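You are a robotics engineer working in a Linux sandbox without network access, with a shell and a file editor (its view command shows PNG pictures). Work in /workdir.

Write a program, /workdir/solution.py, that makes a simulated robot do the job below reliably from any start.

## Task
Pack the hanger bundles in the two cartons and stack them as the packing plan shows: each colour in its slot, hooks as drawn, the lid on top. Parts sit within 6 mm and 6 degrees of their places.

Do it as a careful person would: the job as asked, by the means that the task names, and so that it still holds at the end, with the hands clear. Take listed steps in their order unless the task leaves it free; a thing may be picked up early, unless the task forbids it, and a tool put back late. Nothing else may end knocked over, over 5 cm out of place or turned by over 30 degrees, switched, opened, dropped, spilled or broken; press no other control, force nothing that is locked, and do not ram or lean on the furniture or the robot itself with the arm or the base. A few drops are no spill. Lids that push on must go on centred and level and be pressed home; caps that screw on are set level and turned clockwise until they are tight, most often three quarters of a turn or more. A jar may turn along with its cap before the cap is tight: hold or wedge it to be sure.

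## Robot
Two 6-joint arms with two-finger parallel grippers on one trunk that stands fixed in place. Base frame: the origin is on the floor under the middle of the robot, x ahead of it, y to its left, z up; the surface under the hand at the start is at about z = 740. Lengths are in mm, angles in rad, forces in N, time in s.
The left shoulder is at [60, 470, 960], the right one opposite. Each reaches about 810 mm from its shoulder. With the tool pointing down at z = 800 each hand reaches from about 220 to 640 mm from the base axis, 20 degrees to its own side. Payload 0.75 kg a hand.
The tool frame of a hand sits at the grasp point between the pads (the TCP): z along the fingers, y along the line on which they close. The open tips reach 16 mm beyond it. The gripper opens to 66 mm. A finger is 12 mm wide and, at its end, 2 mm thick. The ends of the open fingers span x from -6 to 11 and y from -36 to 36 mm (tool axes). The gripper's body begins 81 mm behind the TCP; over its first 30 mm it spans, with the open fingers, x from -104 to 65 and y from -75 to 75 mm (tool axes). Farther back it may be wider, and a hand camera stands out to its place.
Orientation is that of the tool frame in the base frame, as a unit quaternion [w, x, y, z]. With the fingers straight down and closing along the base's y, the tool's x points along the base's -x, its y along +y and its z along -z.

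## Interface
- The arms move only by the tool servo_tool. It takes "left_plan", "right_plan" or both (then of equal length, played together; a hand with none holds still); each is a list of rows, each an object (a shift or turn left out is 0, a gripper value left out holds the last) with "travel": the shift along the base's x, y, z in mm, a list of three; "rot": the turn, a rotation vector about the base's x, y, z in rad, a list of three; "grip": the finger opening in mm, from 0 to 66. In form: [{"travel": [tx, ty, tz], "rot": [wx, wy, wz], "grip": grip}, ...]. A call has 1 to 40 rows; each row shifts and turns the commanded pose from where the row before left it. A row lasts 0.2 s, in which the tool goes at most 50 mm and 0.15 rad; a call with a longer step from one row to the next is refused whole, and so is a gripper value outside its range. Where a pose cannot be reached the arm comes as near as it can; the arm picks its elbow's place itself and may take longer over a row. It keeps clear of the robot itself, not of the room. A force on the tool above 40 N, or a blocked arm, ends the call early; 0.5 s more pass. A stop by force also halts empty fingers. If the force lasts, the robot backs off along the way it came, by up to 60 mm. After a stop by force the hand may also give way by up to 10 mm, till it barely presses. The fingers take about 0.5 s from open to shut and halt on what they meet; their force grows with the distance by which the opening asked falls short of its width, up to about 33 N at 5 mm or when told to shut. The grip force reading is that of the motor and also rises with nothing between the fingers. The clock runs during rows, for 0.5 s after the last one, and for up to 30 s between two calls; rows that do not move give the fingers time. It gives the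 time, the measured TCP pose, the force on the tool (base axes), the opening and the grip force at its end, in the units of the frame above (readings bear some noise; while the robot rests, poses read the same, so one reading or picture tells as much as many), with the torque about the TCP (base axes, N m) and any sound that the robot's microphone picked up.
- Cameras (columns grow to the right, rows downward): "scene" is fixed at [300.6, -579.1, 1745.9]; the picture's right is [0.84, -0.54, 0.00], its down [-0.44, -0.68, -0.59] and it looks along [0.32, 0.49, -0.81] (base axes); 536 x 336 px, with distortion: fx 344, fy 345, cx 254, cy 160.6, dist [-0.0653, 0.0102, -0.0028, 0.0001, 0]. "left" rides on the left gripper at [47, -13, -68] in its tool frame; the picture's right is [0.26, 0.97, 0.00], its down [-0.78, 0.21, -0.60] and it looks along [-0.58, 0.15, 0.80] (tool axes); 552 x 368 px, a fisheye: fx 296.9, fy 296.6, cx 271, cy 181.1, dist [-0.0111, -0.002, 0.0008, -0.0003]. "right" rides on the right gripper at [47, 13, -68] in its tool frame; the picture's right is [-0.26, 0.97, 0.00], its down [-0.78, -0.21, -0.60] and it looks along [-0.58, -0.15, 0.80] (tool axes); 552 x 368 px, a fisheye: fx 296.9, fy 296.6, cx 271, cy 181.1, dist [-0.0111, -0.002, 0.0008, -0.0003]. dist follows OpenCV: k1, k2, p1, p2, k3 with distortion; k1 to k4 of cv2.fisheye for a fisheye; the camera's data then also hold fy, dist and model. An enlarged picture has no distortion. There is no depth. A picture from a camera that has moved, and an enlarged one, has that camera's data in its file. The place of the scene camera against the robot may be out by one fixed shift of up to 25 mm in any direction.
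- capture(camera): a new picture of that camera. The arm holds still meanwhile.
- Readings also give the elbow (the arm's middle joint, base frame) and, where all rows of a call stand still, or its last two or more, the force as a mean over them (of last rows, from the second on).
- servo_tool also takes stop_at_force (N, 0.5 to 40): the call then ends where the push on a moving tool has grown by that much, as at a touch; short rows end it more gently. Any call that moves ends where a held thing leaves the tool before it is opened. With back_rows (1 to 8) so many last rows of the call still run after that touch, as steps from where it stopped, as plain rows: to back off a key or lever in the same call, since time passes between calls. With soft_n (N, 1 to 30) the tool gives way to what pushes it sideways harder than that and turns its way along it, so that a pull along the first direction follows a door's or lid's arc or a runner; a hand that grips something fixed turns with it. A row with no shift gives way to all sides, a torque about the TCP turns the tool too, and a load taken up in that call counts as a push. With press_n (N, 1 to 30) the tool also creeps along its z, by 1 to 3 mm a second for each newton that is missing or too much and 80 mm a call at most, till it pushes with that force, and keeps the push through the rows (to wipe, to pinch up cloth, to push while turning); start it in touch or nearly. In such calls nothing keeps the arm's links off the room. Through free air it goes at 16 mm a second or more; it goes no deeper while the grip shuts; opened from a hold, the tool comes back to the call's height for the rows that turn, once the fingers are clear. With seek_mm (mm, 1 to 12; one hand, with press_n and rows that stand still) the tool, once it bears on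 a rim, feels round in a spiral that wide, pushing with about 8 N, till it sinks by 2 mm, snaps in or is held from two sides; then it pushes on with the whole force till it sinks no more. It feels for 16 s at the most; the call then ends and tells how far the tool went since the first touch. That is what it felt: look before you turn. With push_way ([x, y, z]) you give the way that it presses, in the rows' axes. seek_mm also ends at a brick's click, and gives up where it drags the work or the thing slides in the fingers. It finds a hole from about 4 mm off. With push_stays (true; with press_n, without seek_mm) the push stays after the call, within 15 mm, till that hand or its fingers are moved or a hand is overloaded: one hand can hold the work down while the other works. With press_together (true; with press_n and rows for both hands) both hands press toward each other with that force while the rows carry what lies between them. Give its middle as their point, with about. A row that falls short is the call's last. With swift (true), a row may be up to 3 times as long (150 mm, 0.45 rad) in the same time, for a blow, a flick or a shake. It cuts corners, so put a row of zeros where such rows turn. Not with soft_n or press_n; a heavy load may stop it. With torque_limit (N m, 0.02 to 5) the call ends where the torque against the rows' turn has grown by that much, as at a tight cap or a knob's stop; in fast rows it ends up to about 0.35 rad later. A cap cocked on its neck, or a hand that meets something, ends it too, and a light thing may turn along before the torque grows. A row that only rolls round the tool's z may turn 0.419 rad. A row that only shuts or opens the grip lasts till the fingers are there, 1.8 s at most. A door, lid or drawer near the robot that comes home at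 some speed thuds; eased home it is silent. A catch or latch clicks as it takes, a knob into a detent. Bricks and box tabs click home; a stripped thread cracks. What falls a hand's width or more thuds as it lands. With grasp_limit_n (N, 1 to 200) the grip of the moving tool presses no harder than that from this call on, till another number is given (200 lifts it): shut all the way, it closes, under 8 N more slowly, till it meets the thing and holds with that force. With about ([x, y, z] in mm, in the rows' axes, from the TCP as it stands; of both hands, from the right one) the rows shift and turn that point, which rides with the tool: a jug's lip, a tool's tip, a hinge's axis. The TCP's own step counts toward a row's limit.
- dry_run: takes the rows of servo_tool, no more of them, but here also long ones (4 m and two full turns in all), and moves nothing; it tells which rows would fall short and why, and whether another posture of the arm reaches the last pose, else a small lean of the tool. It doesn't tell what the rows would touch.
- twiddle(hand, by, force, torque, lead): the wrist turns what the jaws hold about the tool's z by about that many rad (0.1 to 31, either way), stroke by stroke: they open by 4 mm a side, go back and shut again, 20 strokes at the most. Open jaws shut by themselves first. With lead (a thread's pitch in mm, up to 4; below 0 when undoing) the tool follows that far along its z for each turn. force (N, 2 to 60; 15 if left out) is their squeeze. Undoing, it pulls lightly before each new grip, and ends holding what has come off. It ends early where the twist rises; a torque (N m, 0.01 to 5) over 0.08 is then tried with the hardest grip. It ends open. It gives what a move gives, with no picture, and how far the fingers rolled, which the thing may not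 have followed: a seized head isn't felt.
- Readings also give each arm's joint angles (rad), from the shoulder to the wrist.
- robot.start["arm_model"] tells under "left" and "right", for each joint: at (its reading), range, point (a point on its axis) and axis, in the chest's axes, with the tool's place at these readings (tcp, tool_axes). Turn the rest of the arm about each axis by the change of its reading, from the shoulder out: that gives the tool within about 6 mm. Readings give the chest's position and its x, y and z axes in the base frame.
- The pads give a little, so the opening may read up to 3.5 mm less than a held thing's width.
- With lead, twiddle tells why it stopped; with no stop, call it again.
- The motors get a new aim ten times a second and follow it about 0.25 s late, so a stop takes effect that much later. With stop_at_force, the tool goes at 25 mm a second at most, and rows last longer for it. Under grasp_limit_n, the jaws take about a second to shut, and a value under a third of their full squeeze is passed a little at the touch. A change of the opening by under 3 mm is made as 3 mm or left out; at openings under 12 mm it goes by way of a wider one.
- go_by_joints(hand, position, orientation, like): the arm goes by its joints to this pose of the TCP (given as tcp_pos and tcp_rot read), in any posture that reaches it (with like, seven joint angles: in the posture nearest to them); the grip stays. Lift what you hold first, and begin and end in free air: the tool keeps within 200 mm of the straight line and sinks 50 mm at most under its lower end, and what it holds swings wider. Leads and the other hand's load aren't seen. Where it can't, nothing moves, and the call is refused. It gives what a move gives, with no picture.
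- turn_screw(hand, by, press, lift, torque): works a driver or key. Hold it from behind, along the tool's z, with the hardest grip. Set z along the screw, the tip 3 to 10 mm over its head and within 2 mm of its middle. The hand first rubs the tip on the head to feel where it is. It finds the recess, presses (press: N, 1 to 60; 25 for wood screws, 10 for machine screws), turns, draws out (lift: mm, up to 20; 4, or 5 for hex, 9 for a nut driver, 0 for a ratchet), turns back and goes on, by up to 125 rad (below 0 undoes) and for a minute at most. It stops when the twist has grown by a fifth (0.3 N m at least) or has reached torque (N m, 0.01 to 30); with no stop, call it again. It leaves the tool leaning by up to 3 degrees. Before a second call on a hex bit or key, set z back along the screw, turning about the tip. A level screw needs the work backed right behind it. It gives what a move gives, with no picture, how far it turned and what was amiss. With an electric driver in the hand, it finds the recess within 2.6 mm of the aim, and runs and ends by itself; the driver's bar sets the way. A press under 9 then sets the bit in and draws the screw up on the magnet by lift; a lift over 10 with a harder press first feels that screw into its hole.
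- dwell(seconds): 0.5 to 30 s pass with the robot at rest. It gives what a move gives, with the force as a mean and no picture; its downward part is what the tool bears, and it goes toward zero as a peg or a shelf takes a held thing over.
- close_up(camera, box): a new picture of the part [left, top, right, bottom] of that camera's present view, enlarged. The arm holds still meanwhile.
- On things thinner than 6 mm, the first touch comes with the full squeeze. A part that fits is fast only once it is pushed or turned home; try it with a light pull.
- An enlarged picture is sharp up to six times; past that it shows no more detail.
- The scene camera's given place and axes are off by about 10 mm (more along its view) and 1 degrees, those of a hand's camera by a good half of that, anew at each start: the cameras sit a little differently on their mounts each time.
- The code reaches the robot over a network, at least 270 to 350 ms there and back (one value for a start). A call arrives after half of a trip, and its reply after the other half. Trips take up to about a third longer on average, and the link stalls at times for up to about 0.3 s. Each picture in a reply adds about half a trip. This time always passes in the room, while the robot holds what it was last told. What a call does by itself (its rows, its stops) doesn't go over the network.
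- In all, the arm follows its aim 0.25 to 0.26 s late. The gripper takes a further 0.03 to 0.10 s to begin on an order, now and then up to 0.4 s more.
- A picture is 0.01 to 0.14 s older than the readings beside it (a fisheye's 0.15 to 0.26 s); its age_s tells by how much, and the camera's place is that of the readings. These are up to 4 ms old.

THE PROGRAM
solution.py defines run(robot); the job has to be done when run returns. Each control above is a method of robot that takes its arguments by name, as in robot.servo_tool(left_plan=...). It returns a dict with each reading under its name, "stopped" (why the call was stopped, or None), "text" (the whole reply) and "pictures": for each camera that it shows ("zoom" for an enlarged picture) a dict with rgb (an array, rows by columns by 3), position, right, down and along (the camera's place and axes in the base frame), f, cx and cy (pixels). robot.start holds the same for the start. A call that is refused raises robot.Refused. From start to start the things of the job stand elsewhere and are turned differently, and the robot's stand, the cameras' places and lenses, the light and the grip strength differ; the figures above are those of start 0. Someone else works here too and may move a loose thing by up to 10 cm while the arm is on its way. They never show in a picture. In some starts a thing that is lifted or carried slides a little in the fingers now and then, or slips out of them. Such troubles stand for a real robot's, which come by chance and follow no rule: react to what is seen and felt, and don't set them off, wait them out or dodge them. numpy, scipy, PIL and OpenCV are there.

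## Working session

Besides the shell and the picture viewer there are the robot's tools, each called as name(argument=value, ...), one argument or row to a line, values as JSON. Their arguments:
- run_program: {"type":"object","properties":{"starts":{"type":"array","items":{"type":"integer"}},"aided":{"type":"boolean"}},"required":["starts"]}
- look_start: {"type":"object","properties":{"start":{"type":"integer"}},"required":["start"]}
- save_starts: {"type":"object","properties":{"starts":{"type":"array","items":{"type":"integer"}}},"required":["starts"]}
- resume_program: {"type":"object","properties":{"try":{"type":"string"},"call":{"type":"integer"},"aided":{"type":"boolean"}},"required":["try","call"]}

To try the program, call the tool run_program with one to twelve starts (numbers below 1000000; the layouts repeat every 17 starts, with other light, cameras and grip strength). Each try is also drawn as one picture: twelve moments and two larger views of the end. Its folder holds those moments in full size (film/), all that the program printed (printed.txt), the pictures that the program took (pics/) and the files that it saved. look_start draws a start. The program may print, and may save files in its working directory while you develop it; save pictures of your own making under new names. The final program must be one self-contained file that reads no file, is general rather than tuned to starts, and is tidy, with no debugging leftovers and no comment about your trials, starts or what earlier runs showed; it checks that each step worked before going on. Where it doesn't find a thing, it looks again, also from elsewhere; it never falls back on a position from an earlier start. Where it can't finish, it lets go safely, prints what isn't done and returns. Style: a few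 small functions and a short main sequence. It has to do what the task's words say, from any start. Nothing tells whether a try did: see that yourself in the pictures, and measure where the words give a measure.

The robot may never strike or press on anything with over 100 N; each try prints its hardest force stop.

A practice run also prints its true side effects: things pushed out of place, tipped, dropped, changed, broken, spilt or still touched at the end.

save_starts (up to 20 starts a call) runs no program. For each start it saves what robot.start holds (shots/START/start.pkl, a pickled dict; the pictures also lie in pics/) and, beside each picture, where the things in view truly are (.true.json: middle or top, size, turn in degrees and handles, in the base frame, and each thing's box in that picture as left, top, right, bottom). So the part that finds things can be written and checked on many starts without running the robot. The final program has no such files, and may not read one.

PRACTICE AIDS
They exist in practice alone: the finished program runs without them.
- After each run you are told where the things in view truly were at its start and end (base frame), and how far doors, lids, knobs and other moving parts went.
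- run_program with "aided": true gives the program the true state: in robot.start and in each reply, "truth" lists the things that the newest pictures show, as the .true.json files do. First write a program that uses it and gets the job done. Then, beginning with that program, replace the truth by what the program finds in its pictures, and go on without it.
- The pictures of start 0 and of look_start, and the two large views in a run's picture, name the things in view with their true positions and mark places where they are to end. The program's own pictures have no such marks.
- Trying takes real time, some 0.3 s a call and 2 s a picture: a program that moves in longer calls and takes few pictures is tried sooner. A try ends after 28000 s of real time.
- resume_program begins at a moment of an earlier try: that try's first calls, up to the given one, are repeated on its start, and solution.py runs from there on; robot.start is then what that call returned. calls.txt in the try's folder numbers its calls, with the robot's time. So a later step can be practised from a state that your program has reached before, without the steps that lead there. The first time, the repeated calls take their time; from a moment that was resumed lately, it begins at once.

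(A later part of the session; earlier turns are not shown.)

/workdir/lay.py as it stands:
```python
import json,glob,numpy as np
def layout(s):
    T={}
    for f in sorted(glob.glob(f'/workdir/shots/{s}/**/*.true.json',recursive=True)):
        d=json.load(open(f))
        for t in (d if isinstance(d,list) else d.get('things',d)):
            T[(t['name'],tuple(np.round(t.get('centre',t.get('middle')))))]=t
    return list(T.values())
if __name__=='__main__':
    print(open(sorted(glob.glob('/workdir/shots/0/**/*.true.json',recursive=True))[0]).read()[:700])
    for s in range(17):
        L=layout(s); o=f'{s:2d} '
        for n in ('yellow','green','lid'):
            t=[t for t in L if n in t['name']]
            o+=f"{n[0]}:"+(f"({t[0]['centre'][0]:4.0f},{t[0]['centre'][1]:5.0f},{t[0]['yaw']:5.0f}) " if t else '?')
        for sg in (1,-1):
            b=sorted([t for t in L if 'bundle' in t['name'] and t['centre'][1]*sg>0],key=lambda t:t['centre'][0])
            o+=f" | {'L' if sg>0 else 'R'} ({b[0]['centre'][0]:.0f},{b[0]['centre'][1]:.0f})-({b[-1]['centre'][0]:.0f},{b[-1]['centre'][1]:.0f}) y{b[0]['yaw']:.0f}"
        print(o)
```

```bash
cd /workdir && cat offline.py; grep -E "carton: |white bundle: " runs/022_start58/log.txt | head -12 | cut -c1-150;  grep -E "carton: " runs/021_start41/log.txt | head -12 | cut -c1-150
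```

```text
from core import *
import pickle,sys,time
from lay import layout
def tpose(t): return pose(t['centre'][0],t['centre'][1],t['centre'][2]-t['size'][2]/2,t['yaw']*DEG)
def xyz(T): return np.r_[T[:3,3],Rotation.from_matrix(T[:3,:3]).as_euler('ZYX',degrees=True)]
np.set_printoptions(precision=1,suppress=True,linewidth=190)
class N: rows=calls=moves=0; thick=0
def follow(s,path,speed=42,grip=None,rest=0): N.rows+=len(s.paced(np.vstack([s.q,path]),speed)); N.calls+=1; s.q=np.array(path[-1])
def grip(s,w): N.calls+=2; s.width=w or N.thick
Arm.follow=follow; Arm.grip=grip
class Off(Scene):
    def measure(s,*a): pass
    def explore(s): pass
    def confirm(s,*a): pass
    def take_stock(s):
        L=s.L; J=lambda T:T@pose(*RANDOM.normal(0,s.jit,2),0,RANDOM.normal(0,s.jit/200))
        g=lambda n:tpose([t for t in L if n in t['name']][0]); s.missing=[]; s.marks=[]
        for t,n in zip(s.cartons+[s.lid],('yellow','green','lid')): t.base=Place(J(g(n)),RESTING); t.name=n
        s.card.base=Place(pose(*g('lid')[:3,3])@pose(140,20,0,-np.pi/2),RESTING)
        for sg,rack in zip((1,-1),s.racks):
            b=sorted([t for t in L if 'bundle' in t['name'] and t['centre'][1]*sg>0],key=lambda t:t['centre'][0])
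            c=np.array([t['centre'] for t in b]); idx=[0,1,2,3,4,5,6] if len(b)==7 else [0,2,3,4,5,6] if norm(c[1]-c[0])>40 else [0,1,2,3,4,6]
            k=np.polyfit(np.array(idx)-3,c[:,:2],1); rack.base=Place(J(pose(*k[1],740,np.arctan2(k[0,1],k[0,0])-np.pi/2)),RESTING)
            for i in range(7)[::-1 if '-r' in sys.argv else 1]:
                t=b[idx.index(i)] if i in idx else dict(name='white hanger bundle',yaw=-90); c=t['name'].split()[0]
                s.stock.append(Thing(c+f" {'LR'[sg<0]}{i}",BUNDLE,rack,RACK_SLOTS[i]@move(RZ,np.pi*(t['yaw']>0)),c))
        corners=surface(s.hulls()[len(FIXED):],400)[:,:2]; s.table=np.array([corners.min(0),corners.max(0)])
        return [['blue','blue','pink','white','white','gold','gold'],['white','blue','gold','gold','pink','pink','white']]
    def first_move(s,thing,goals,stops):
        t=time.time(); found=Scene.first_move(s,thing,goals,stops)
        if not found: return print('   no way',thing.name)
        arm,g,sts=found; st=sts[1]; w=st.poses(); N.thick=thing.shape.thick; N.moves+=1
        if V>1 or V and thing.shape is not BUNDLE: print(f"   {thing.name}: {arm.name} tilt {np.degrees(np.arccos(-g[2,2])):.0f} roll {np.arcsin(g[2,1])/DEG:.0f} at {g[:2,3].round()} -> {'GOAL' if st in goals else 'stop'} {xyz(w[0])[:4].round()} aside {st.aside:.0f} up {sts[0].ways[2][2,3]:.0f},{w[2][2,3]-w[0][2,3]:.0f} ({time.time()-t:.1f}s)")
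        return arm,g,sts
class P(Packer):
    def steady(s,*a): return True
    def release(s,*a): N.thick=0; Packer.release(s,*a)
V=sys.argv.count('-v'); Off.jit=sum(float(a[2:]) for a in sys.argv if a[:2]=='-j')
if __name__=='__main__':
  for k in [int(a) for a in sys.argv[1:] if a[0]!='-'] or range(17):
    class R: start=pickle.load(open(f'shots/{k}/start.pkl','rb'))
    s=Off(R); s.L=layout(k); t=time.time(); N.rows=N.calls=N.moves=0
    try: do_job(s,P(s),[0]*4); print(k,f'ok {time.time()-t:.0f}s rows {N.rows} calls {N.calls} moves {N.moves}',flush=True)
    except Trouble as e: print(k,'FAILED',e,flush=True)
 56  149 lower carton: right tilt 32 roll 0 at [-136.   11.] from [ 664. -105.] -> stop [ 599. -208.  740.  -67.] aside 0
 82  184 lower carton: right tilt 18 roll 0 at [136.   8.] from [ 599. -209.] -> GOAL [ 633. -230.  740. -170.] aside 0
205  393 white bundle: right tilt 35 roll 0 at [ 5. -0.] from [ 293. -272.] -> GOAL [ 635. -201.  791. -171.] aside 0
230  436 white bundle: right tilt 35 roll 0 at [ 5. -0.] from [ 408. -284.] -> GOAL [ 639. -225.  791. -171.] aside 0
333  612 upper carton: right tilt 0 roll 0 at [136.   3.] from [ 693. -476.] -> GOAL [ 639. -225.  883. -171.] aside 0
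484  907 white bundle: left tilt 0 roll 0 at [3. 0.] from [411. 171.] -> stop [268. 146. 741. -80.] aside 0
508  952 white bundle: right tilt 46 roll 0 at [ 8. -0.] from [268. 146.] -> GOAL [ 649. -296.  935. -171.] aside 0
772 1440 white bundle: right tilt 46 roll 0 at [ 8. -0.] from [353. 161.] -> GOAL [ 351. -278.  741.  -96.] aside 0
794 1479 white bundle: right tilt 35 roll 0 at [ 5. -0.] from [ 351. -278.] -> GOAL [268. 146. 741. -80.] aside 0
822 1522 white bundle: right tilt 35 roll 0 at [ 5. -0.] from [268. 146.] -> GOAL [ 322. -275.  741.  -96.] aside 0
950 1782 white bundle: right tilt 35 roll 0 at [ 5. -0.] from [ 322. -275.] -> GOAL [268. 146. 741. -80.] aside 0
1028 1938 white bundle: right tilt 35 roll 0 at [ 5. -0.] from [268. 146.] -> GOAL [ 322. -275.  741.  -96.] aside 0
 50  129 lower carton: right tilt 18 roll 0 at [-136.    8.] from [ 665. -103.] -> stop [ 603. -176.  740.  -54.] aside 0
 68  159 lower carton: right tilt 32 roll 0 at [136.  11.] from [ 603. -176.] -> GOAL [ 634. -230.  740. -167.] aside 0
707 1297 upper carton: right tilt 0 roll 0 at [136.   3.] from [ 695. -472.] -> GOAL [ 634. -226.  883. -165.] aside 0
```

View /workdir/runs/022_start58/film.png

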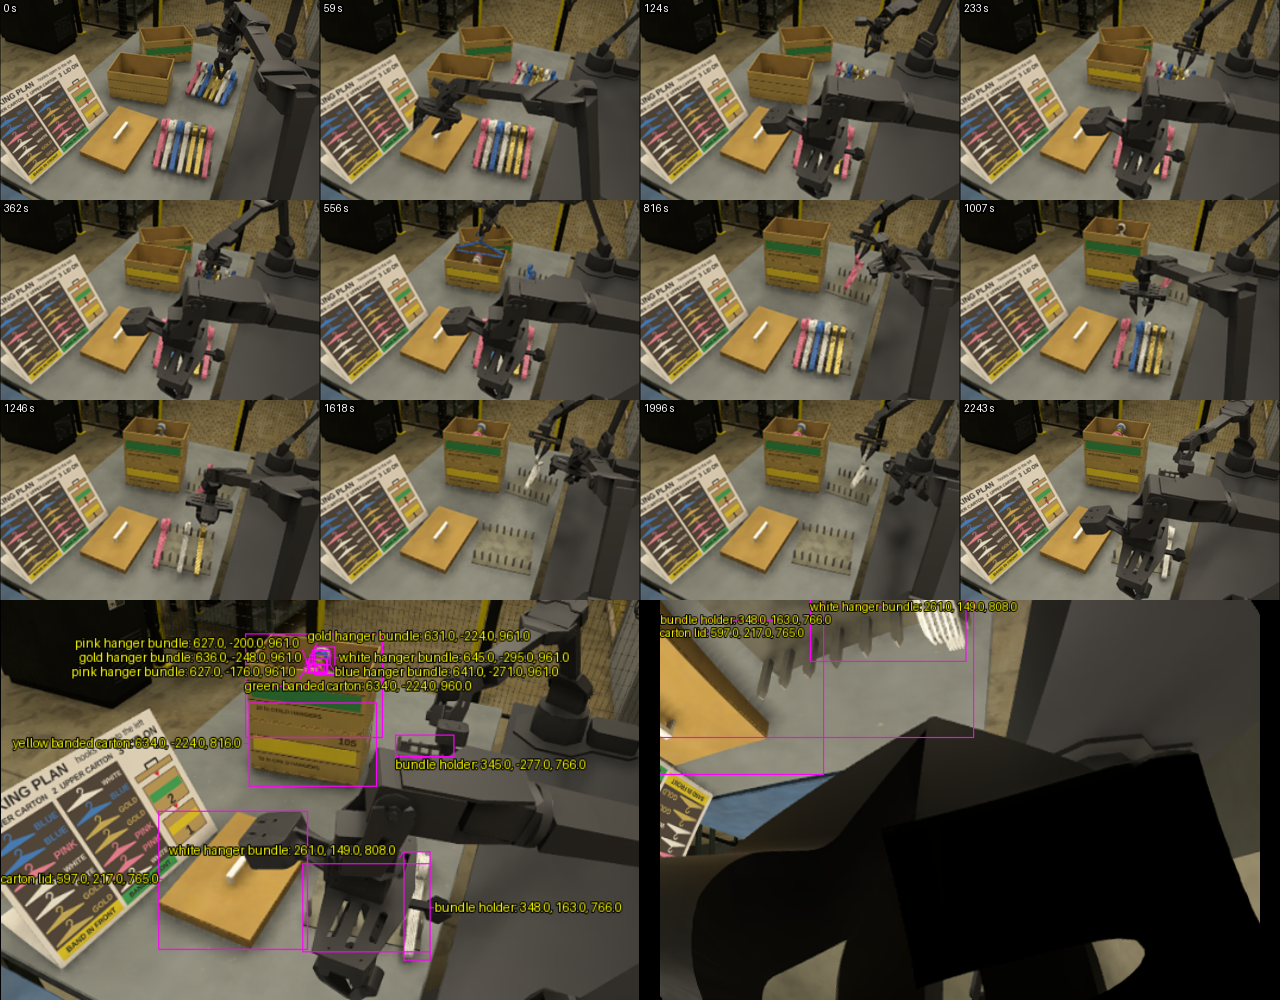

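```bash
cd /workdir; wc -l src/*.py; cat src/10_geometry.py src/20_arm.py src/30_shapes.py
```

```text
  144 src/10_geometry.py
  172 src/20_arm.py
  154 src/30_shapes.py
  163 src/40_vision.py
  104 src/50_survey.py
   59 src/55_finding.py
  267 src/60_planning.py
   65 src/65_reading.py
  293 src/70_scene.py
  245 src/80_job.py
 1666 total
"""Pack the hanger bundles into two cartons, stack the cartons and put the lid on."""
from collections import Counter, defaultdict
from contextlib import suppress
from itertools import islice

import cv2
import numpy as np
from scipy.sparse.csgraph import dijkstra
from scipy.spatial.transform import Rotation

# ------------------------------------------------------------------ geometry

X, Y, Z, RX, RY, RZ = range(6)
DEG = np.pi / 180
RANDOM = np.random.default_rng(0)


class Trouble(Exception):
    """A step that could not be done."""


def move(axis, value):
    """Shift along or turn about one axis, as 4x4 matrices."""
    value = np.asarray(value, float)
    T = np.zeros(value.shape + (4, 4)) + np.eye(4)
    if axis < RX:
        T[..., axis, 3] = value
    else:
        i, j = (axis + 1) % 3, (axis + 2) % 3
        T[..., i, i] = T[..., j, j] = np.cos(value)
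        T[..., j, i], T[..., i, j] = np.sin(value), -np.sin(value)
    return T


def pose(x=0, y=0, z=0, yaw=0):
    return move(X, x) @ move(Y, y) @ move(Z, z) @ move(RZ, yaw)


def frame(position, axes):
    T = np.eye(4)
    T[:3, :3], T[:3, 3] = Rotation.from_matrix(axes).as_matrix(), position
    return T


def inv(T):
    return np.linalg.inv(T)


def exp(twist):
    """Pose of a shift and a rotation vector."""
    twist = np.asarray(twist, float)
    T = np.zeros(twist.shape[:-1] + (4, 4)) + np.eye(4)
    T[..., :3, :3] = Rotation.from_rotvec(twist[..., 3:]).as_matrix()
    T[..., :3, 3] = twist[..., :3]
    return T


def log(T):
    return np.concatenate([T[..., :3, 3], Rotation.from_matrix(T[..., :3, :3]).as_rotvec()], -1)


def adjoint(T):
    """Carries twists from a frame into its parent."""
    A = np.zeros(T.shape[:-2] + (6, 6))
    A[..., :3, :3] = A[..., 3:, 3:] = T[..., :3, :3]
    A[..., :3, 3:] = np.cross(T[..., :3, 3:], T[..., :3, :3], axis=-2)
    return A


def carried(T, cov):
    """The covariance of a twist, carried from a frame into its parent."""
    return adjoint(T) @ cov @ np.swapaxes(adjoint(T), -1, -2)


def apply(T, points):
    return np.asarray(points) @ np.swapaxes(T[..., :3, :3], -1, -2) + T[..., None, :3, 3]


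def norm(v):
    return np.linalg.norm(v, axis=-1)


def wrap(angle):
    return (angle + np.pi) % (2 * np.pi) - np.pi


def yaw_of(T):
    return np.arctan2(T[..., 1, 0], T[..., 0, 0])


def spread(x, y, z, rx, ry, rz):
    """Covariance of a twist from standard deviations in mm and degrees."""
    return np.diag(np.array([x, y, z, rx * DEG, ry * DEG, rz * DEG]) ** 2)


def between(A, B, step=12):
    """Poses on the straight way from A to B."""
    shift, turn = B[:3, 3] - A[:3, 3], log(inv(A) @ B)[3:]
    share = np.linspace(0, 1, 2 + int(max(norm(shift), 250 * norm(turn)) / step))[:, None]
    T = A @ exp(np.c_[0 * share * shift, share * turn])
    T[:, :3, 3] += share * shift
    return T


def raised(T, height):
    return move(Z, height) @ T


def grid(xs, ys, zs):
    return np.stack(np.meshgrid(xs, ys, zs), -1).reshape(-1, 3)


def box(x, y, z):
    """The matrix that maps the cube from -1 to 1 on the box with these ranges."""
    T = np.diag([*abs(np.diff([x, y, z])[:, 0]) / 2, 1])
    T[:3, 3] = np.mean([x, y, z], 1)
    return T


def half_sizes(boxes):
    return np.linalg.norm(boxes[..., :3, :3], axis=-2)


def grown(boxes, margin):
    return boxes * np.insert(1 + margin / half_sizes(boxes), 3, 1, -1)[..., None, :]


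def surface(boxes, step):
    """A grid of points on the faces of boxes."""
    points = []
    for T in boxes:
        grid = np.stack(np.meshgrid(*[np.linspace(-1, 1, 2 + int(2 * h / step)) for h in half_sizes(T)]), -1)
        points.append(apply(T, grid[abs(grid).max(-1) == 1]))
    return np.vstack(points)


def gaps(points, boxes):
    """How far points lie outside the nearest of the boxes."""
    flat = np.vstack([points.reshape(-1, 3).T, np.ones(points.size // 3)]).astype(np.float32)
    halves = half_sizes(boxes)[..., None].astype(np.float32)
    least = np.full(flat.shape[1], np.inf, np.float32)
    for rows, half in zip(inv(boxes)[:, :3].astype(np.float32) * halves, halves):
        least = np.minimum(least, (abs(rows @ flat) - half).max(0))
    return least.reshape(points.shape[:-1])


# ---------------------------------------------------------------------- arms

LINK_AXES = (X, Y, Z, RX, RY, RZ, RY, X, Z, RY, Z, RZ, RY, RZ, Z)
LINK_DOUBT = np.array([6, 6, 6, *np.full(2, .4 * DEG), *np.full(2, .6 * DEG), .5, .7, .6 * DEG, .7,
                       *np.full(3, 2.5 * DEG), .3])
JOINTS = [5, 6, 9, 11, 12, 13]
LOWEST = np.array([-170, -95, 32, -170, 17, -170]) * DEG
HIGHEST = np.array([170, 66, 160, 170, 120, 170]) * DEG
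MASSES = ((1, 6, (40, 0, 204), .79), (2, 9, (0, 0, 105), .32), (3, 9, (0, 0, 252), .41),
          (4, 12, (0, 0, 47), .115), (5, 14, (-12, 0, -107), .85))  # joint, link, place, kg
SOFTNESS = np.array([0, .2, .09, .5, .4, .5]) * DEG / 1000  # rad per N mm
UPPER_ARM = [box((-35, 75), (-45, 45), (-30, 330))]
FOREARM = [box((-28, 28), (-40, 40), (-30, 320))]
HAND = [box((-30, 30), (-35, 35), (-215, -111)), box((-25, 25), (-75, 75), (-111, -81)),
        box((25, 65), (-25, 25), (-111, -81)), box((38, 58), (-25, 25), (-81, -66)),
        box((-104, -25), (-25, 25), (-135, -83))]
FINGERS = [box((-6, 11), (-22, 22), (-5, 16)), box((-15, 17), (-33, 33), (-30, -5)),
           box((-23, 25), (-44, 44), (-81, -30))]


class Arm:
    """One arm: its calibrated kinematics and moves that make up for sag and friction."""
    jitter = spread(.4, .4, .4, .07, .07, .07)  # of its camera from one move to the next

    def __init__(self, robot, name):
        self.robot, self.name, self.other = robot, name, None
        self.side = 1 if name == 'left' else -1
        self.links = np.array([60, 470 * self.side, 960, 0, 0, 0, 0, 59.55, 300, 0, 300, 0, 0, 0, 199.75])
        self.error = np.zeros(21)  # of the 15 links and of the camera's mount
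        self.doubt = np.diag(np.r_[LINK_DOUBT, 6, 5, 6, np.full(3, .4 * DEG)] ** -2.)
        self.read(robot.start)
        self.aim = self.q - self.sag(self.q)
        self.stated_mount = inv(self.tool()) @ stated_pose(robot.start['pictures'][name])

    def frames(self, q, true=True):
        values = np.zeros(np.shape(q)[:-1] + (15,)) + self.links + self.error[:15] * true
        values[..., JOINTS] += q
        frames = [np.eye(4)]
        for k, axis in enumerate(LINK_AXES):
            frames.append(frames[-1] @ move(axis, values[..., k]))
        return np.stack(frames[1:], -3)

    def tool(self, q=None, true=True):
        return self.frames(self.q if q is None else q, true)[..., -1, :, :]

    def pose(self):
        return self.tool()

    def boxes(self):
        frames = self.frames(self.q)
        return np.vstack([frames[6] @ UPPER_ARM, frames[9] @ FOREARM, frames[14] @ (HAND + FINGERS)])

    def mount(self):
        return self.stated_mount @ exp(self.error[15:])

    def camera(self, q):
        """The camera's pose, and the twists by which each error moves it."""
        frames = self.frames(q)
        camera = frames[..., -1, :, :] @ self.mount()
        twists = np.swapaxes(adjoint(frames), -1, -2)[..., range(15), LINK_AXES, :]
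        return camera, np.concatenate([np.swapaxes(twists, -1, -2), adjoint(camera)], -1)

    def solve(self, T, true=True):
        """Joint angles for tool poses."""
        v = self.links + self.error[:15] * true
        T = inv(pose(*v[:3]) @ move(RX, v[3]) @ move(RY, v[4])) @ T
        wrist = T[..., :3, 3] - v[14] * T[..., :3, 2]
        upper, crank, fore = np.hypot(v[7], v[8]), np.arctan2(v[7], v[8]), v[10]
        bend = np.arccos(np.clip((norm(wrist) ** 2 - upper ** 2 - fore ** 2) / (2 * upper * fore), -1, 1))
        waist = np.arctan2(wrist[..., 1], wrist[..., 0])
        shoulder = (np.arctan2(norm(wrist[..., :2]), wrist[..., 2]) - crank
                    - np.arctan2(fore * np.sin(bend), upper + fore * np.cos(bend)))
        M = move(RY, -shoulder - bend - crank) @ move(RZ, -waist) @ T
        q = np.stack([waist, shoulder, bend + crank, np.arctan2(M[..., 1, 2], M[..., 0, 2]),
                      np.arccos(np.clip(M[..., 2, 2], -1, 1)), np.arctan2(M[..., 2, 1], -M[..., 2, 0])], -1)
        return wrap(q - v[JOINTS])

    def sag(self, q):
        """How far the arm's weight turns each joint."""
        frames, torque = self.frames(q, False), np.zeros(np.shape(q))
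        for last, link, place, mass in MASSES:
            centre = apply(frames[..., link, :, :], [place])[..., 0, :]
            for j, k in enumerate(JOINTS[:last + 1]):
                moment = np.cross(centre - frames[..., k, :3, 3], [0, 0, -9.81 * mass])
                torque[..., j] += (moment * frames[..., k, :3, LINK_AXES[k] - RX]).sum(-1)
        return torque * SOFTNESS

    def read(self, reply):
        turn = Rotation.from_quat(np.roll(reply[self.name + '_tcp_rot'], -1)).as_matrix()
        self.q = self.solve(frame(reply[self.name + '_tcp_pos'], turn), False)
        self.width = reply[self.name + '_width']

    def play(self, rows, **options):
        for i in range(0, len(rows), 40):
            reply = self.robot.servo_tool(**{self.name + '_plan': rows[i:i + 40]}, **options)
            self.read(reply)
            self.other.read(reply)
            if reply['stopped']:
                self.aim = self.q - self.sag(self.q)
                return reply['stopped']

    def follow(self, path, speed=42, grip=None, rest=0):
        """Go through joint waypoints at about that many mm a row."""
        path = self.paced(np.vstack([self.q, path]), speed)
        sag = self.sag(path)
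        friction = np.array([.14, .3, .42, .12, .21, .18]) * DEG + np.outer(.58 * abs(sag[:, 1]), np.eye(6)[1])
        lead, aims = self.aim - path[0] + sag[0], [self.aim]
        for i in range(1, len(path)):
            lead = np.clip(lead + 6 * (path[i] - path[i - 1]), -friction[i], friction[i])
            aims.append(path[i] - sag[i] + lead)
        tools = self.tool(np.array(aims), False)
        rows = []
        for A, B in zip(tools, tools[1:]):
            travel, turn = B[:3, 3] - A[:3, 3], log(B @ inv(A))[3:]
            parts = int(max(norm(travel) / 49.5, norm(turn) / .148)) + 1
            rows += [{'travel': (travel / parts).tolist(), 'rot': (turn / parts).tolist()}] * parts
        if grip is not None:
            rows[0] = dict(rows[0], grip=float(grip))
        stopped = self.play(rows + [{}] * rest)
        if stopped:
            raise Trouble(f'the {self.name} arm was stopped: {stopped}')
        self.aim = aims[-1] + .7 * (self.q - path[-1])

    def paced(self, path, speed):
        """One waypoint a row, slower at the start, at corners, at full stretch and at the end."""
        parts = 2 + int(abs(np.diff(path, axis=0)).max() / .03)
        fine = np.vstack([np.linspace(a, b, parts) for a, b in zip(path, path[1:])])
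        tools = self.tool(fine)
        steps = log(inv(tools[:-1]) @ tools[1:])
        cost = np.maximum(np.maximum(norm(steps[:, :3]), 310 * norm(steps[:, 3:])),
                          220 * abs(np.diff(fine, axis=0)).max(1))
        cost *= np.interp(fine[1:, 2], [.55, 1.1], [2.2, 1])
        ways = np.diff(path, axis=0) / (norm(np.diff(path, axis=0))[:, None] + 1e-9)
        cost[parts - 1::parts] += speed * np.minimum(norm(np.diff(ways, axis=0)), 1)
        way = np.r_[0, np.cumsum(cost + 1e-9)]
        count = int(way[-1] / speed + 1.8) + (way[-1] > 2 * speed)
        pace = np.minimum(np.minimum(np.arange(count), np.arange(count)[::-1]) + .7, 2)
        marks = np.r_[0, np.cumsum(pace)] * way[-1] / pace.sum()
        return np.array([np.interp(marks, way, joint) for joint in fine.T]).T

    def go(self, *tools, speed=25, **options):
        """Go straight from one tool pose to the next."""
        path = self.solve(np.vstack([between(A, B)[1:] for A, B in zip((self.tool(), *tools), tools)]))
        if not within_reach(path, 6 * DEG).all():
            raise Trouble(f'the {self.name} arm cannot reach')
        self.follow(path, speed, **options)

    def settle(self, T, slack, hold=np.eye(4), points=((0, 0, 0),)):
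        """Correct until points in a frame on the tool are within that many mm, along its axes, of their places."""
        for _ in range(5):
            if (abs(apply(inv(T @ hold) @ self.tool() @ hold, points) - points) < slack).all():
                return
            self.go(T)

    def grip(self, width, **options):
        self.play([{'grip': float(width)}], **options)


def within_reach(q, spare=0):
    return ((q > LOWEST - spare) & (q < HIGHEST + spare / 2)).all(-1)


def strain(q):
    """Grows towards the joints' limits."""
    room = np.minimum(q - LOWEST, HIGHEST - q) / (np.array([20, 15, 22, 25, 20, 25]) * DEG)
    return np.where(within_reach(q), 2 * (np.clip(1 - room, 0, 1) ** 2).sum(-1), np.inf)


def stated_pose(picture):
    return frame(picture['position'], np.array([picture['right'], picture['down'], picture['along']]).T)


# -------------------------------------------------------------------- shapes

TABLE, TURNS = 740, (0, np.pi)
ORANGE, WARM, LIGHT, BLUE, PINK, YELLOW, GOLD, WHITE, OWN = range(9)  # picture channels
COLOURS = {'blue': BLUE, 'pink': PINK, 'gold': GOLD, 'white': WHITE}
TINTS = {'blue': (.43, .06, -.2), 'pink': (-.24, .33, -.05), 'gold': (-.41, -.16, .34), 'white': (-.07, -.05, .06),
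         'yellow': (-.68, -.31, .65), 'green': (.06, -.72, .32)}  # in the channels BLUE, PINK and YELLOW
CARTON_HIGH, NESTED, LID_SEAT = 152, 144, 130  # heights over a carton's foot
FLOOR, TOOTH_TIPS, SLOT_PITCH = 13, 66, 24.4
RACK_FLOOR, RACK_TIPS, RACK_PITCH = 4, 52, 29
RACK_SLOTS = pose(0, np.arange(-3, 4) * RACK_PITCH, RACK_FLOOR)
CARD_LEAN = move(RX, -30 * DEG)
FINGER = np.array([  # z, least x, most x, inner y, outer y of a shut finger
    (16, -1.5, 8.35, 0, 2), (-20, -14.4, 15.7, 3.6, 17.6), (-34, -21, 23, 3.6, 24),
    (-50, -23, 25, 3.6, 29), (-81, -22, 22, 3.6, 29)])


def edge(a, b, inward, channel, bloom=.35, step=6, trim=3, radius=0):
    """Points on a straight edge: place, direction, the side that is higher in a channel, bloom in px, radius."""
    a, b = np.array(a, float), np.array(b, float)
    along = (b - a) / norm(b - a)
    points = np.linspace(a + trim * along, b - trim * along, max(2, int(norm(b - a) / step)))
    return np.c_[points, np.tile([*along, *inward, channel, bloom, radius], (len(points), 1))]


def outline(half, wide, z, inward, channel, *style):
    """The four edges of a level rectangle; inward gives (towards the middle, up)."""
    edges = []
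    for s in (-1, 1):
        edges.append(edge((-half, s * wide, z), (half, s * wide, z), (0, -s * inward[0], inward[1]), channel, *style))
        edges.append(edge((s * half, -wide, z), (s * half, wide, z), (-s * inward[0], 0, inward[1]), channel, *style))
    return edges


def pointing(x, y, z, heading, tilt=0, roll=0):
    """A tool pose that points down, tilted towards a heading; angles in degrees."""
    return pose(x, y, z, heading * DEG) @ move(RY, -tilt * DEG) @ move(RX, roll * DEG) @ np.diag([-1, 1, -1, 1])


def pinch(x, y, z, heading, tilt, depth, roll=0):
    """The tool pose at which the fingertips are that deep beyond a point."""
    return pointing(x, y, z, heading, tilt, roll) @ pose(-3.4, 0, depth - 16)


class Shape:
    """Edges to look for in pictures, boxes that hide them, and a hull to keep clear of."""

    def __init__(self, edges, boxes=(), hull=(), colours=-1, trust=.62):
        self.trust = trust  # the share of the edges that a view must show
        self.edges, self.boxes, self.hull = np.vstack(edges), np.reshape(boxes, (-1, 4, 4)), np.reshape(hull, (-1, 4, 4))
        self.colours = np.broadcast_to(colours, len(self.boxes))

    def placed(self, T, colour=LIGHT):
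        """The shape in a parent frame, with its own colour known."""
        edges = self.edges.copy()
        edges[:, :9] = (edges[:, :9].reshape(-1, 3) @ T[:3, :3].T).reshape(-1, 9)
        edges[:, :3] += T[:3, 3]
        edges[edges[:, 9] == OWN, 9] = colour
        return Shape([edges], T @ self.boxes, T @ self.hull, np.where(self.colours == OWN, colour, self.colours))

    def held_by(self, grasps, thick, openings, back, feet, give):
        """Add (tool pose, effort) pairs, the width when held, the openings on the way in, at the end of it and
        to let go, the run-up, the points that must go in first, and how it gives in the grip (tool axes)."""
        self.grasps, self.effort = (np.array(column) for column in zip(*grasps))
        self.squared, self.thick, self.back, self.give = self.grasps, thick, move(Z, -back), give
        self.wide, self.snug, self.loose = openings
        self.points, self.feet = surface(self.hull, 26), grid(*[(-half, half) for half in feet], 0)
        return self


def joined(shapes):
    return Shape([s.edges for s in shapes], np.vstack([s.boxes for s in shapes]), (), np.hstack([s.colours for s in shapes]))


def carton_shape():
    a, b, h, wall = 137.5, 90.65, CARTON_HIGH, 2.8
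    edges = outline(a, b, h, (1, 0), ORANGE, .9) + outline(a - wall, b - wall, h, (-1, 0), ORANGE, .8)
    edges += outline(a, b, 7.5, (0, 1), WARM)
    edges += [edge((s * a, t * b, 7.5), (s * a, t * b, h), (-s, -t, 0), WARM, step=10) for s in (-1, 1) for t in (-1, 1)]
    boxes = [box((-a, a), (s * b, s * (b - wall)), (7.5, h)) for s in (-1, 1)]
    boxes += [box((s * a, s * (a - wall)), (-b, b), (7.5, h)) for s in (-1, 1)]
    grasps = [(pose(yaw=side * np.pi / 2) @ pinch(along, out - 1, h, heading, tilt, 32), (tilt / 35) ** 2 + abs(along) / 35)
              for side, (half, out) in enumerate([(a, b), (b, a)] * 2) for along in (0, half - 48, 48 - half)
              for heading in (0, 180) for tilt in (0, 18, 32, 45, 55)]
    shape = Shape(edges, boxes + [box((-a, a), (-b, b), (7.5, FLOOR))], box((-139, 139), (-92, 92), (0, h)), WARM)
    return shape.held_by(grasps, 4.3, (30, 30, 26), 65, (a, b), spread(2, .8, 2.5, 2, 2.5, .8))


def lid_shape():
    a, b, h = 145, 98, 25.3
    boxes = [box((-a, a), (-b, b), (0, h)), box((-50, 50), (-7, 7), (h, 50))]
    rolls = (0, 10, -10, 18, -18, 25, -25)
    grasps = [(pinch(0, 0, 50, heading, tilt, 16, roll), (tilt / 40) ** 2 + (roll / 12) ** 2)
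              for heading in (0, 180) for tilt in (0, 20, 35, 47) for roll in rolls]
    edges = outline(a, b, h, (1, 0), ORANGE, .1, 4)
    shadow = box((-a, a), (-b, b), (-30, 0))
    shape = Shape(edges, boxes + [shadow], boxes).held_by(grasps, 14, (36, 36, 33), 50, (a, b), spread(2, 1, 2.5, 7, 2.5, 1))
    shape.squared = shape.grasps[::len(rolls)].repeat(len(rolls), 0)  # the handle may square up with the pads
    return shape


def bundle_shape():
    half = [(0, 74), (12, 65.7), (119, 26.8), (124.6, 19), (123.5, 10.5), (116, 5.5), (0, 5.5)]
    hook = [(19 * np.cos(a), 105.5 + 19 * np.sin(a)) for a in np.linspace(-15, 195, 8) * DEG]
    edges, boxes = [], []
    for line in (half, np.multiply(half, (-1, 1)), [(0, 74), (0, 84.5)], hook):
        for (x0, z0), (x1, z1) in zip(line, line[1:]):
            T, length = pose(x0, 0, z0) @ move(RY, np.arctan2(z0 - z1, x1 - x0)), np.hypot(x1 - x0, z1 - z0)
            wires = [edge((0, 6.8 * s, 1.8 * t), (length, 6.8 * s, 1.8 * t), (0, -s, -t), OWN, 0, 6, 2, 1.1)
                     for s in (-1, 1) for t in (-1, 1)]
            edges.append(Shape(wires).placed(T, OWN).edges)
            boxes.append(T @ box((-.5, length + .5), (-7.9, 7.9), (-2.9, 2.9)))
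    for x, z, radius, way in ((0, 105.5, 21.7, 1), (0, 105.5, 21.7, -1), (116, 15.5, 11.8, -1), (-116, 15.5, 11.8, 1)):
        edges.append(edge((x, -8, z), (x, 8, z), (way, 0, 0), OWN, 0, 3, 1.2, radius))
    hull = [box((-130, 130), (-8.5, 8.5), (0, 66)), box((-26, 26), (-8.5, 8.5), (66, 127))]
    grasps = [(pinch(0, 0, 105, heading, tilt, 2), (tilt / 35) ** 2 + (tilt / 48) ** 8)
              for heading in (0, 180) for tilt in (0, 10, 20, 28, 35, 41, 46, 51)]
    return Shape(edges, boxes, hull, OWN, .35).held_by(grasps, 14.5, (27, 20, 22), 60, (78, 0), spread(2.5, .5, 3.5, 3, 5, 1.5))


def rack_shape():
    teeth = [box((x - 6, x + 6), (y - 2, y + 2), (0, RACK_TIPS)) for x in (-78, 78) for y in (np.arange(8) - 3.5) * RACK_PITCH]
    return Shape([np.zeros((0, 12))], teeth, box((-92, 92), (-112, 112), (0, RACK_TIPS)), trust=.33)


def card_shape():
    def rectangle(left, right, low, high, s):
        return [edge((x, 0, low), (x, 0, high), (t * s, 0, 0), WHITE, 0, 9) for x, t in ((left, 1), (right, -1))] + [
            edge((left, 0, z), (right, 0, z), (0, 0, t * s), WHITE, 0, 9) for z, t in ((low, 1), (high, -1))]

    edges = rectangle(-211, 211, 0, 303, 1) + rectangle(-202, -62.5, 10, 249, -1) + rectangle(-53.5, 86, 10, 249, -1)
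    edges += rectangle(103, 196, 32, 98, -1) + rectangle(103, 196, 110, 176, -1)
    sheet = Shape(edges, box((-211, 211), (0, 2), (0, 303)), box((-215, 215), (-2, 110), (0, 305)))
    return sheet.placed(CARD_LEAN)


def fingers_shape(width):
    edges = []
    for s in (-1, 1):
        (z0, lo0, hi0, in0, out0), (z1, lo1, hi1, in1, out1) = FINGER[:2] + np.array([0, 0, 0, 1, 1]) * width / 2
        edges.append(edge((hi0, s * out0, z0), (hi1, s * out1, z1), (1, s, 0), LIGHT, 0, 2))
        edges.append(edge((lo0, s * in0, z0), (lo1, s * in1, z1), (-1, -s, 0), LIGHT, 0, 2))
        edges.append(edge((lo0, s * in0, z0), (hi0, s * in0, z0), (0, -s, 1), LIGHT, 0, 1, 1.5))
    return Shape(edges)


def finger_corners(width, s):
    return np.array([[(x, s * (y + width / 2), z) for x in (lo, hi) for y in (inner, outer)]
                     for z, lo, hi, inner, outer in FINGER])


CARTON, LID, BUNDLE, RACK, CARD = carton_shape(), lid_shape(), bundle_shape(), rack_shape(), card_shape()
```

```bash
cd /workdir; cat src/60_planning.py
```

```text
# ------------------------------------------------------------------ planning

FIXED = [box((-400, 1300), (-1200, 1200), (0, TABLE)), box((-400, 185), (-650, 650), (0, 835)),
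         box((-400, -40), (-150, 150), (0, 1600)), box((-40, 135), (400, 540), (0, 1010)),
         box((-40, 135), (-540, -400), (0, 1010))]
UNKNOWN = box((200, 1000), (-650, 650), (TABLE, 900))
BODY_POINTS = surface(FOREARM, 45), surface(HAND, 28), surface(FINGERS, 28)
JOINT_MM = np.array([450, 450, 350, 130, 190, 110])
MARGIN, STEP_COST = 15, 3
DROP = 38  # a bundle this far over its seat is between the teeth, with the fingers above its neighbours
SET_DOWN = spread(3, 3, .6, .15, .15, 1.5)


class Thing:
    """Something that rides on a base: a place of its own, an arm or another thing."""

    def __init__(self, name, shape, base=None, offset=np.eye(4), colour=None):
        self.name, self.shape, self.base, self.offset, self.colour, self.misses = name, shape, base, offset, colour, 0

    def pose(self):
        return self.base.pose() @ self.offset

    def centre(self):
        return (self.pose() @ self.shape.hull[0])[:3, 3]

    def model(self, T=np.eye(4)):
        return self.shape.placed(T, COLOURS.get(self.colour, LIGHT))

    def rest_on(self, base, T):
        self.base, self.offset = base, inv(base.pose()) @ T

    def rides(self, *others):
        return self in others or isinstance(self.base, Thing) and self.base.rides(*others)


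class Station:
    """Where a thing rests on a base, how far above that it is let go and is just clear, and where it comes in."""

    def __init__(self, base, rest=np.eye(4), drop=0, hover=12, aside=0):
        self.base, self.rest, self.aside = base, rest, aside
        self.ways = raised(rest, [drop, hover, hover]) @ move(Y, [0, 0, aside])

    def poses(self):
        return self.base.pose() @ self.ways


def on_table(x, y, yaw):
    return Station(Place(pose(x, y, TABLE, yaw), SET_DOWN))


def on_carton(carton, height, yaw=0):
    return Station(carton, pose(z=height, yaw=yaw), -1, CARTON_HIGH - height + 5)


def in_carton(carton, slot, entry):
    rest = pose(0, (3 - slot) * SLOT_PITCH, FLOOR)
    return Station(carton, rest, DROP, TOOTH_TIPS - FLOOR + 9, (slot - entry) * SLOT_PITCH)


def in_rack(rack, slot, turn):
    return Station(rack, slot @ move(RZ, turn), -3, RACK_TIPS - RACK_FLOOR + 9)


def body_points(arm, q):
    """Points on the forearm, the hand and the fingers."""
    frames = arm.frames(q)
    return [apply(frames[..., link, :, :], points) for link, points in zip((9, 14, 14), BODY_POINTS)]


def reach_costs(arms, shape, ways, grasps):
    """Strain of each arm and grasp over the poses of stations."""
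    tools = ways[..., None, :, :] @ grasps
    tools = np.concatenate([tools, tools[..., :1, :, :, :] @ shape.back], -4)
    return np.concatenate([strain(arm.solve(tools)).max(-2) for arm in arms], -1)


def route(arm, start, goal, obstacles, load=None, hold=np.eye(4), rounds=1):
    """Joint waypoints around the obstacles that keep a load upright, or None."""
    def clearance(q):
        points = body_points(arm, q) + ([apply(arm.tool(q) @ hold, load.points)] if load else [])
        return gaps(np.concatenate(points, -2), obstacles).min(-1)

    def allowed(q):
        near_ends = norm((q[:, None] - ends) * JOINT_MM) / 5 + end_gaps - 3
        level = (arm.tool(q) @ hold)[:, 2, 2] > (least_level if load else -2)
        return level & (clearance(q) > np.minimum(near_ends.min(1), MARGIN))

    ends = np.array([start, goal])
    end_gaps, least_level = clearance(ends), min(.92, (arm.tool(start) @ hold)[2, 2] - .02)
    for width in (0,) + (50, 90, 140) * rounds:
        count = 3 * width
        T = arm.tool(start + np.clip(RANDOM.uniform(-.2, 1.2, (count, 1)), 0, 1) * (goal - start)) @ hold
        shift = RANDOM.normal([0, 0, width], width, (count, 3))
        T[:, :3, :3] = pose(yaw=RANDOM.normal(0, width / 150, count) + (yaw_of(T) if load else 0))[:, :3, :3] @ (
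            np.eye(3) if load else T[:, :3, :3])
        T[:, :3, 3] += shift
        nodes = arm.solve(T @ inv(hold))
        nodes = nodes[within_reach(nodes)]
        path = shortest_way(np.vstack([ends, nodes[allowed(nodes)]]), allowed)
        if path is not None:
            return path


def shortest_way(nodes, allowed):
    """From node 0 to node 1 by straight joint moves, each checked only when it is wanted."""
    lengths, checked = norm((nodes[:, None] - nodes) * JOINT_MM) + 40, set()
    for _ in range(150):
        after = dijkstra(lengths, indices=1, return_predecessors=True)[1]
        if after[0] < 0:
            return None
        way = [0]
        while way[-1] != 1:
            i, j = way[-1], after[way[-1]]
            if (i, j) not in checked and not allowed(np.linspace(nodes[i], nodes[j], int(lengths[i, j] / 16))).all():
                lengths[i, j] = lengths[j, i] = np.inf
                break
            checked.add((i, j))
            way.append(j)
        else:
            return nodes[way[1:]]


class Planner:
    """Chooses grasps, ways and places for the arms among the things."""

    def __init__(self, arms):
        self.arms, self.stock, self.missing, self.table = arms, [], [], None
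        arms[0].other, arms[1].other = arms[::-1]

    @property
    def things(self):
        return [thing for thing in self.stock if not thing.rides(*self.missing)]

    def hulls(self, *without):
        """Boxes around the things, and around where the missing ones may be."""
        known = [thing.pose() @ thing.shape.hull for thing in self.things if not thing.rides(*without)]
        vague = [thing.pose() @ grown(thing.shape.hull[0], (100, 100, 0)) if thing.base else UNKNOWN for thing in self.missing]
        return np.vstack([FIXED, *known, np.reshape(vague, (-1, 4, 4))])

    def obstacles(self, arm, *without):
        return np.vstack([self.hulls(*without), arm.other.boxes()])

    def room(self, thing, spots):
        """How clear of the others and how far inside the known table a thing would stand at (x, y, yaw)."""
        foot = surface(thing.shape.hull[:1] @ np.diag([1, 1, 1e-3, 1]), 48)
        foot = np.unique(foot[abs(apply(inv(thing.shape.hull[0]), foot)).max(1) > .99] * [1, 1, 0], axis=0)
        points = apply(pose(spots[:, 0], spots[:, 1], TABLE + 25, spots[:, 2]), foot)
        inside = np.minimum(points[..., :2] - self.table[0], self.table[1] - points[..., :2]).min((1, 2))
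        return gaps(points, self.hulls(thing)).min(1), inside

    def stops(self, thing):
        """Free places on the table or in the racks at which a thing can be taken anew."""
        if thing.shape is BUNDLE:
            slots = [in_rack(rack, slot, turn) for rack in self.things if rack.shape is RACK for slot in RACK_SLOTS for turn in TURNS]
            taken = np.array([other.pose() @ BUNDLE.hull[0] for other in self.things if other.shape is BUNDLE and other is not thing])
            return [slot for slot in slots if gaps(apply(slot.poses()[0], BUNDLE.feet), taken).min() > 10]
        spots, best = RANDOM.uniform([*self.table[0], -np.pi], [*self.table[1], np.pi], (900, 3)), np.full(900, -np.inf)
        for step in np.geomspace(40, 3, 30):
            tried = RANDOM.normal(spots, [step, step, step / 150])
            room = np.minimum(*(self.room(thing, tried) - np.c_[[MARGIN, -10]]))
            better = (room > best) & (best < 0)
            spots[better], best[better] = tried[better], room[better]
        x, y, z = thing.pose()[:3, 3]
        return [on_table(*spot) for spot in [*spots[best > 0][:250]] + [(x, y, yaw_of(thing.pose()))] * int(z < TABLE + 5)]

    def stack_spot(self, lower, upper, lid, tiers):
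        """The (x, y, yaw) at which the stack is easiest to build."""
        spots = np.mgrid[self.table[0, 0] + 60:740:22, -450:450:15, -np.pi:np.pi:np.pi / 12].reshape(3, -1).T
        for step in (1, .4, .15):
            clear, inside = self.room(lower, spots)
            usable = (clear > 7) & (inside > -40)
            spots, costs = spots[usable], ((25 - clear) / 14) ** 2 + (np.minimum(inside, 0) / 22) ** 2
            costs = costs[usable] + sum(self.tier_costs(spots, NESTED * i, bundles) for i, bundles in enumerate(tiers))
            costs += self.top_costs(spots, CARTON_HIGH, upper) + self.top_costs(spots, NESTED + CARTON_HIGH, lid)
            if not np.isfinite(costs).any():
                raise Trouble('no place for the stack')
            best = spots[np.argsort(costs)[:10]]
            spots = np.vstack([best, best.repeat(40, 0) + RANDOM.normal(0, step * np.array([12, 10, .1]), (400, 3))])
        return best[0]

    def tier_costs(self, spots, height, bundles):
        ways = pose(0, [[-3 * SLOT_PITCH], [3 * SLOT_PITCH]], [TOOTH_TIPS + 8, CARTON_HIGH + MARGIN + 3])
        tools = pose(spots[:, 0], spots[:, 1], TABLE + height, spots[:, 2])[:, None, None] @ ways
        costs = np.concatenate([strain(arm.solve(tools[..., None, :, :] @ BUNDLE.grasps)) for arm in self.arms], -1)
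        put = np.maximum(costs[:, :, 0].max(1), costs[:, :, 1].min(1)) + np.tile(BUNDLE.effort, 2)
        ways = np.array([self.open_way(bundle, Station(bundle)).poses() for bundle in bundles])
        take, turned = (reach_costs(self.arms, BUNDLE, ways @ move(RZ, turn), BUNDLE.grasps) for turn in (0, np.pi))
        by_a_stop = STEP_COST + (put + np.minimum(take, turned).min(0)).min(1)
        return np.minimum((put + take[:, None]).min(2), by_a_stop).mean(0)

    def top_costs(self, spots, height, thing):
        """High where a thing would have to change hands on its way to the stack."""
        tools = pose(spots[:, 0], spots[:, 1], TABLE + height, spots[:, 2])[:, None] @ np.unique(thing.shape.squared, axis=0)
        costs = [strain(arm.solve(tools)).min(1) + strain(arm.solve(thing.pose() @ thing.shape.grasps)).min() for arm in self.arms]
        return np.minimum(np.min(costs, 0), 2 * STEP_COST)

    def open_way(self, thing, station):
        """Raise a station's last pose until the thing is above all low things near it."""
        others = self.hulls(thing)
        others = others[others[:, 2, 3] + abs(others[:, 2, :3]).sum(1) < (station.base.pose() @ station.rest)[2, 3] + 145]
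        for _ in range(40):
            T = station.poses()[2]
            if T[2, 3] > TABLE + 2 * MARGIN and gaps(apply(T, thing.shape.points), others).min() > MARGIN + 1:
                break
            station.ways[2] = raised(station.ways[2], 4)
        return station

    def fits(self, arm, thing, grasp, station):
        """Whether the arm has room to hold a thing at a station and to come and go."""
        ways = station.poses()
        q = arm.solve(np.vstack([ways @ grasp, [ways[0] @ grasp @ thing.shape.back]]))
        forearm, hand, fingers = body_points(arm, q)
        others = self.hulls(thing)
        return (abs(np.diff(q[[3, 0, 1, 2]], axis=0)).max() < 1.2
                and gaps(np.hstack([forearm, hand]), others).min() > 2
                and gaps(hand[0], ways[0] @ thing.shape.hull).min() > 2
                and (thing.shape is BUNDLE or gaps(fingers, others).min() > 2))

    def first_move(self, thing, goals, stops):
        """The first arm and grasp, and all stations, of the moves that bring a thing to a goal; or None."""
        shape, stations = thing.shape, [self.open_way(thing, s) for s in (Station(thing), *goals, *stops)]
        holds = [(arm, grasp) for arm in self.arms for grasp in shape.grasps]
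        ways = np.array([station.poses() for station in stations])
        costs = reach_costs(self.arms, shape, ways, shape.grasps)
        costs[1:] = np.maximum(costs[1:], reach_costs(self.arms, shape, ways[1:], shape.squared))
        detours = norm(ways[:, 0, :2, 3] - ways[0, 0, :2, 3]) / 800 + [abs(station.aside) / 80 for station in stations]
        costs, checked = costs + detours[:, None], set()
        while chain := cheapest_chain(costs, np.tile(shape.effort, 2) + STEP_COST, len(goals)):
            for s, g in chain:
                if (s, g) not in checked and not self.fits(holds[g][0], thing, holds[g][1], stations[s]):
                    costs[s, g] = np.inf
                    break
                checked.add((s, g))
            else:
                s, g = chain[1]
                arm, grasp = holds[g]
                if route(arm, *arm.solve(ways[[0, s], 2] @ grasp), self.hulls(thing), shape, inv(grasp)) is not None:
                    return arm, grasp, [stations[0]] + [stations[s] for s, g in chain[1::2]]
                costs[0, g] = np.inf

    def next_move(self, thing, goals, stops):
        """A thing with its first move or, if it has none, a bundle that can clear a slot for it by changing racks."""
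        if found := self.first_move(thing, goals, stops):
            return thing, *found
        for other in sorted(self.things, key=lambda other: norm(other.centre())):
            if other.shape is BUNDLE and other.base is thing.base:
                if found := self.first_move(other, [stop for stop in self.stops(other) if stop.base is not thing.base], []):
                    return other, *found
        raise Trouble(f'no way to move the {thing.name}')


def cheapest_chain(costs, effort, goals):
    """(station, grasp) at both ends of each move from station 0 to one of the goals that follow it."""
    to_go = np.full(len(costs), np.inf)
    to_go[1:goals + 1] = 0
    for _ in range(4):
        holding = (costs + to_go[:, None]).min(0) + effort
        to_go = np.minimum(to_go, (costs + holding).min(1))
    chain, s = [], 0
    while 0 < to_go[s] < np.inf:
        g = np.argmin(costs[s] + holding)
        chain.append((s, g))
        s = np.argmin(costs[:, g] + to_go)
        chain.append((s, g))
    return chain
```

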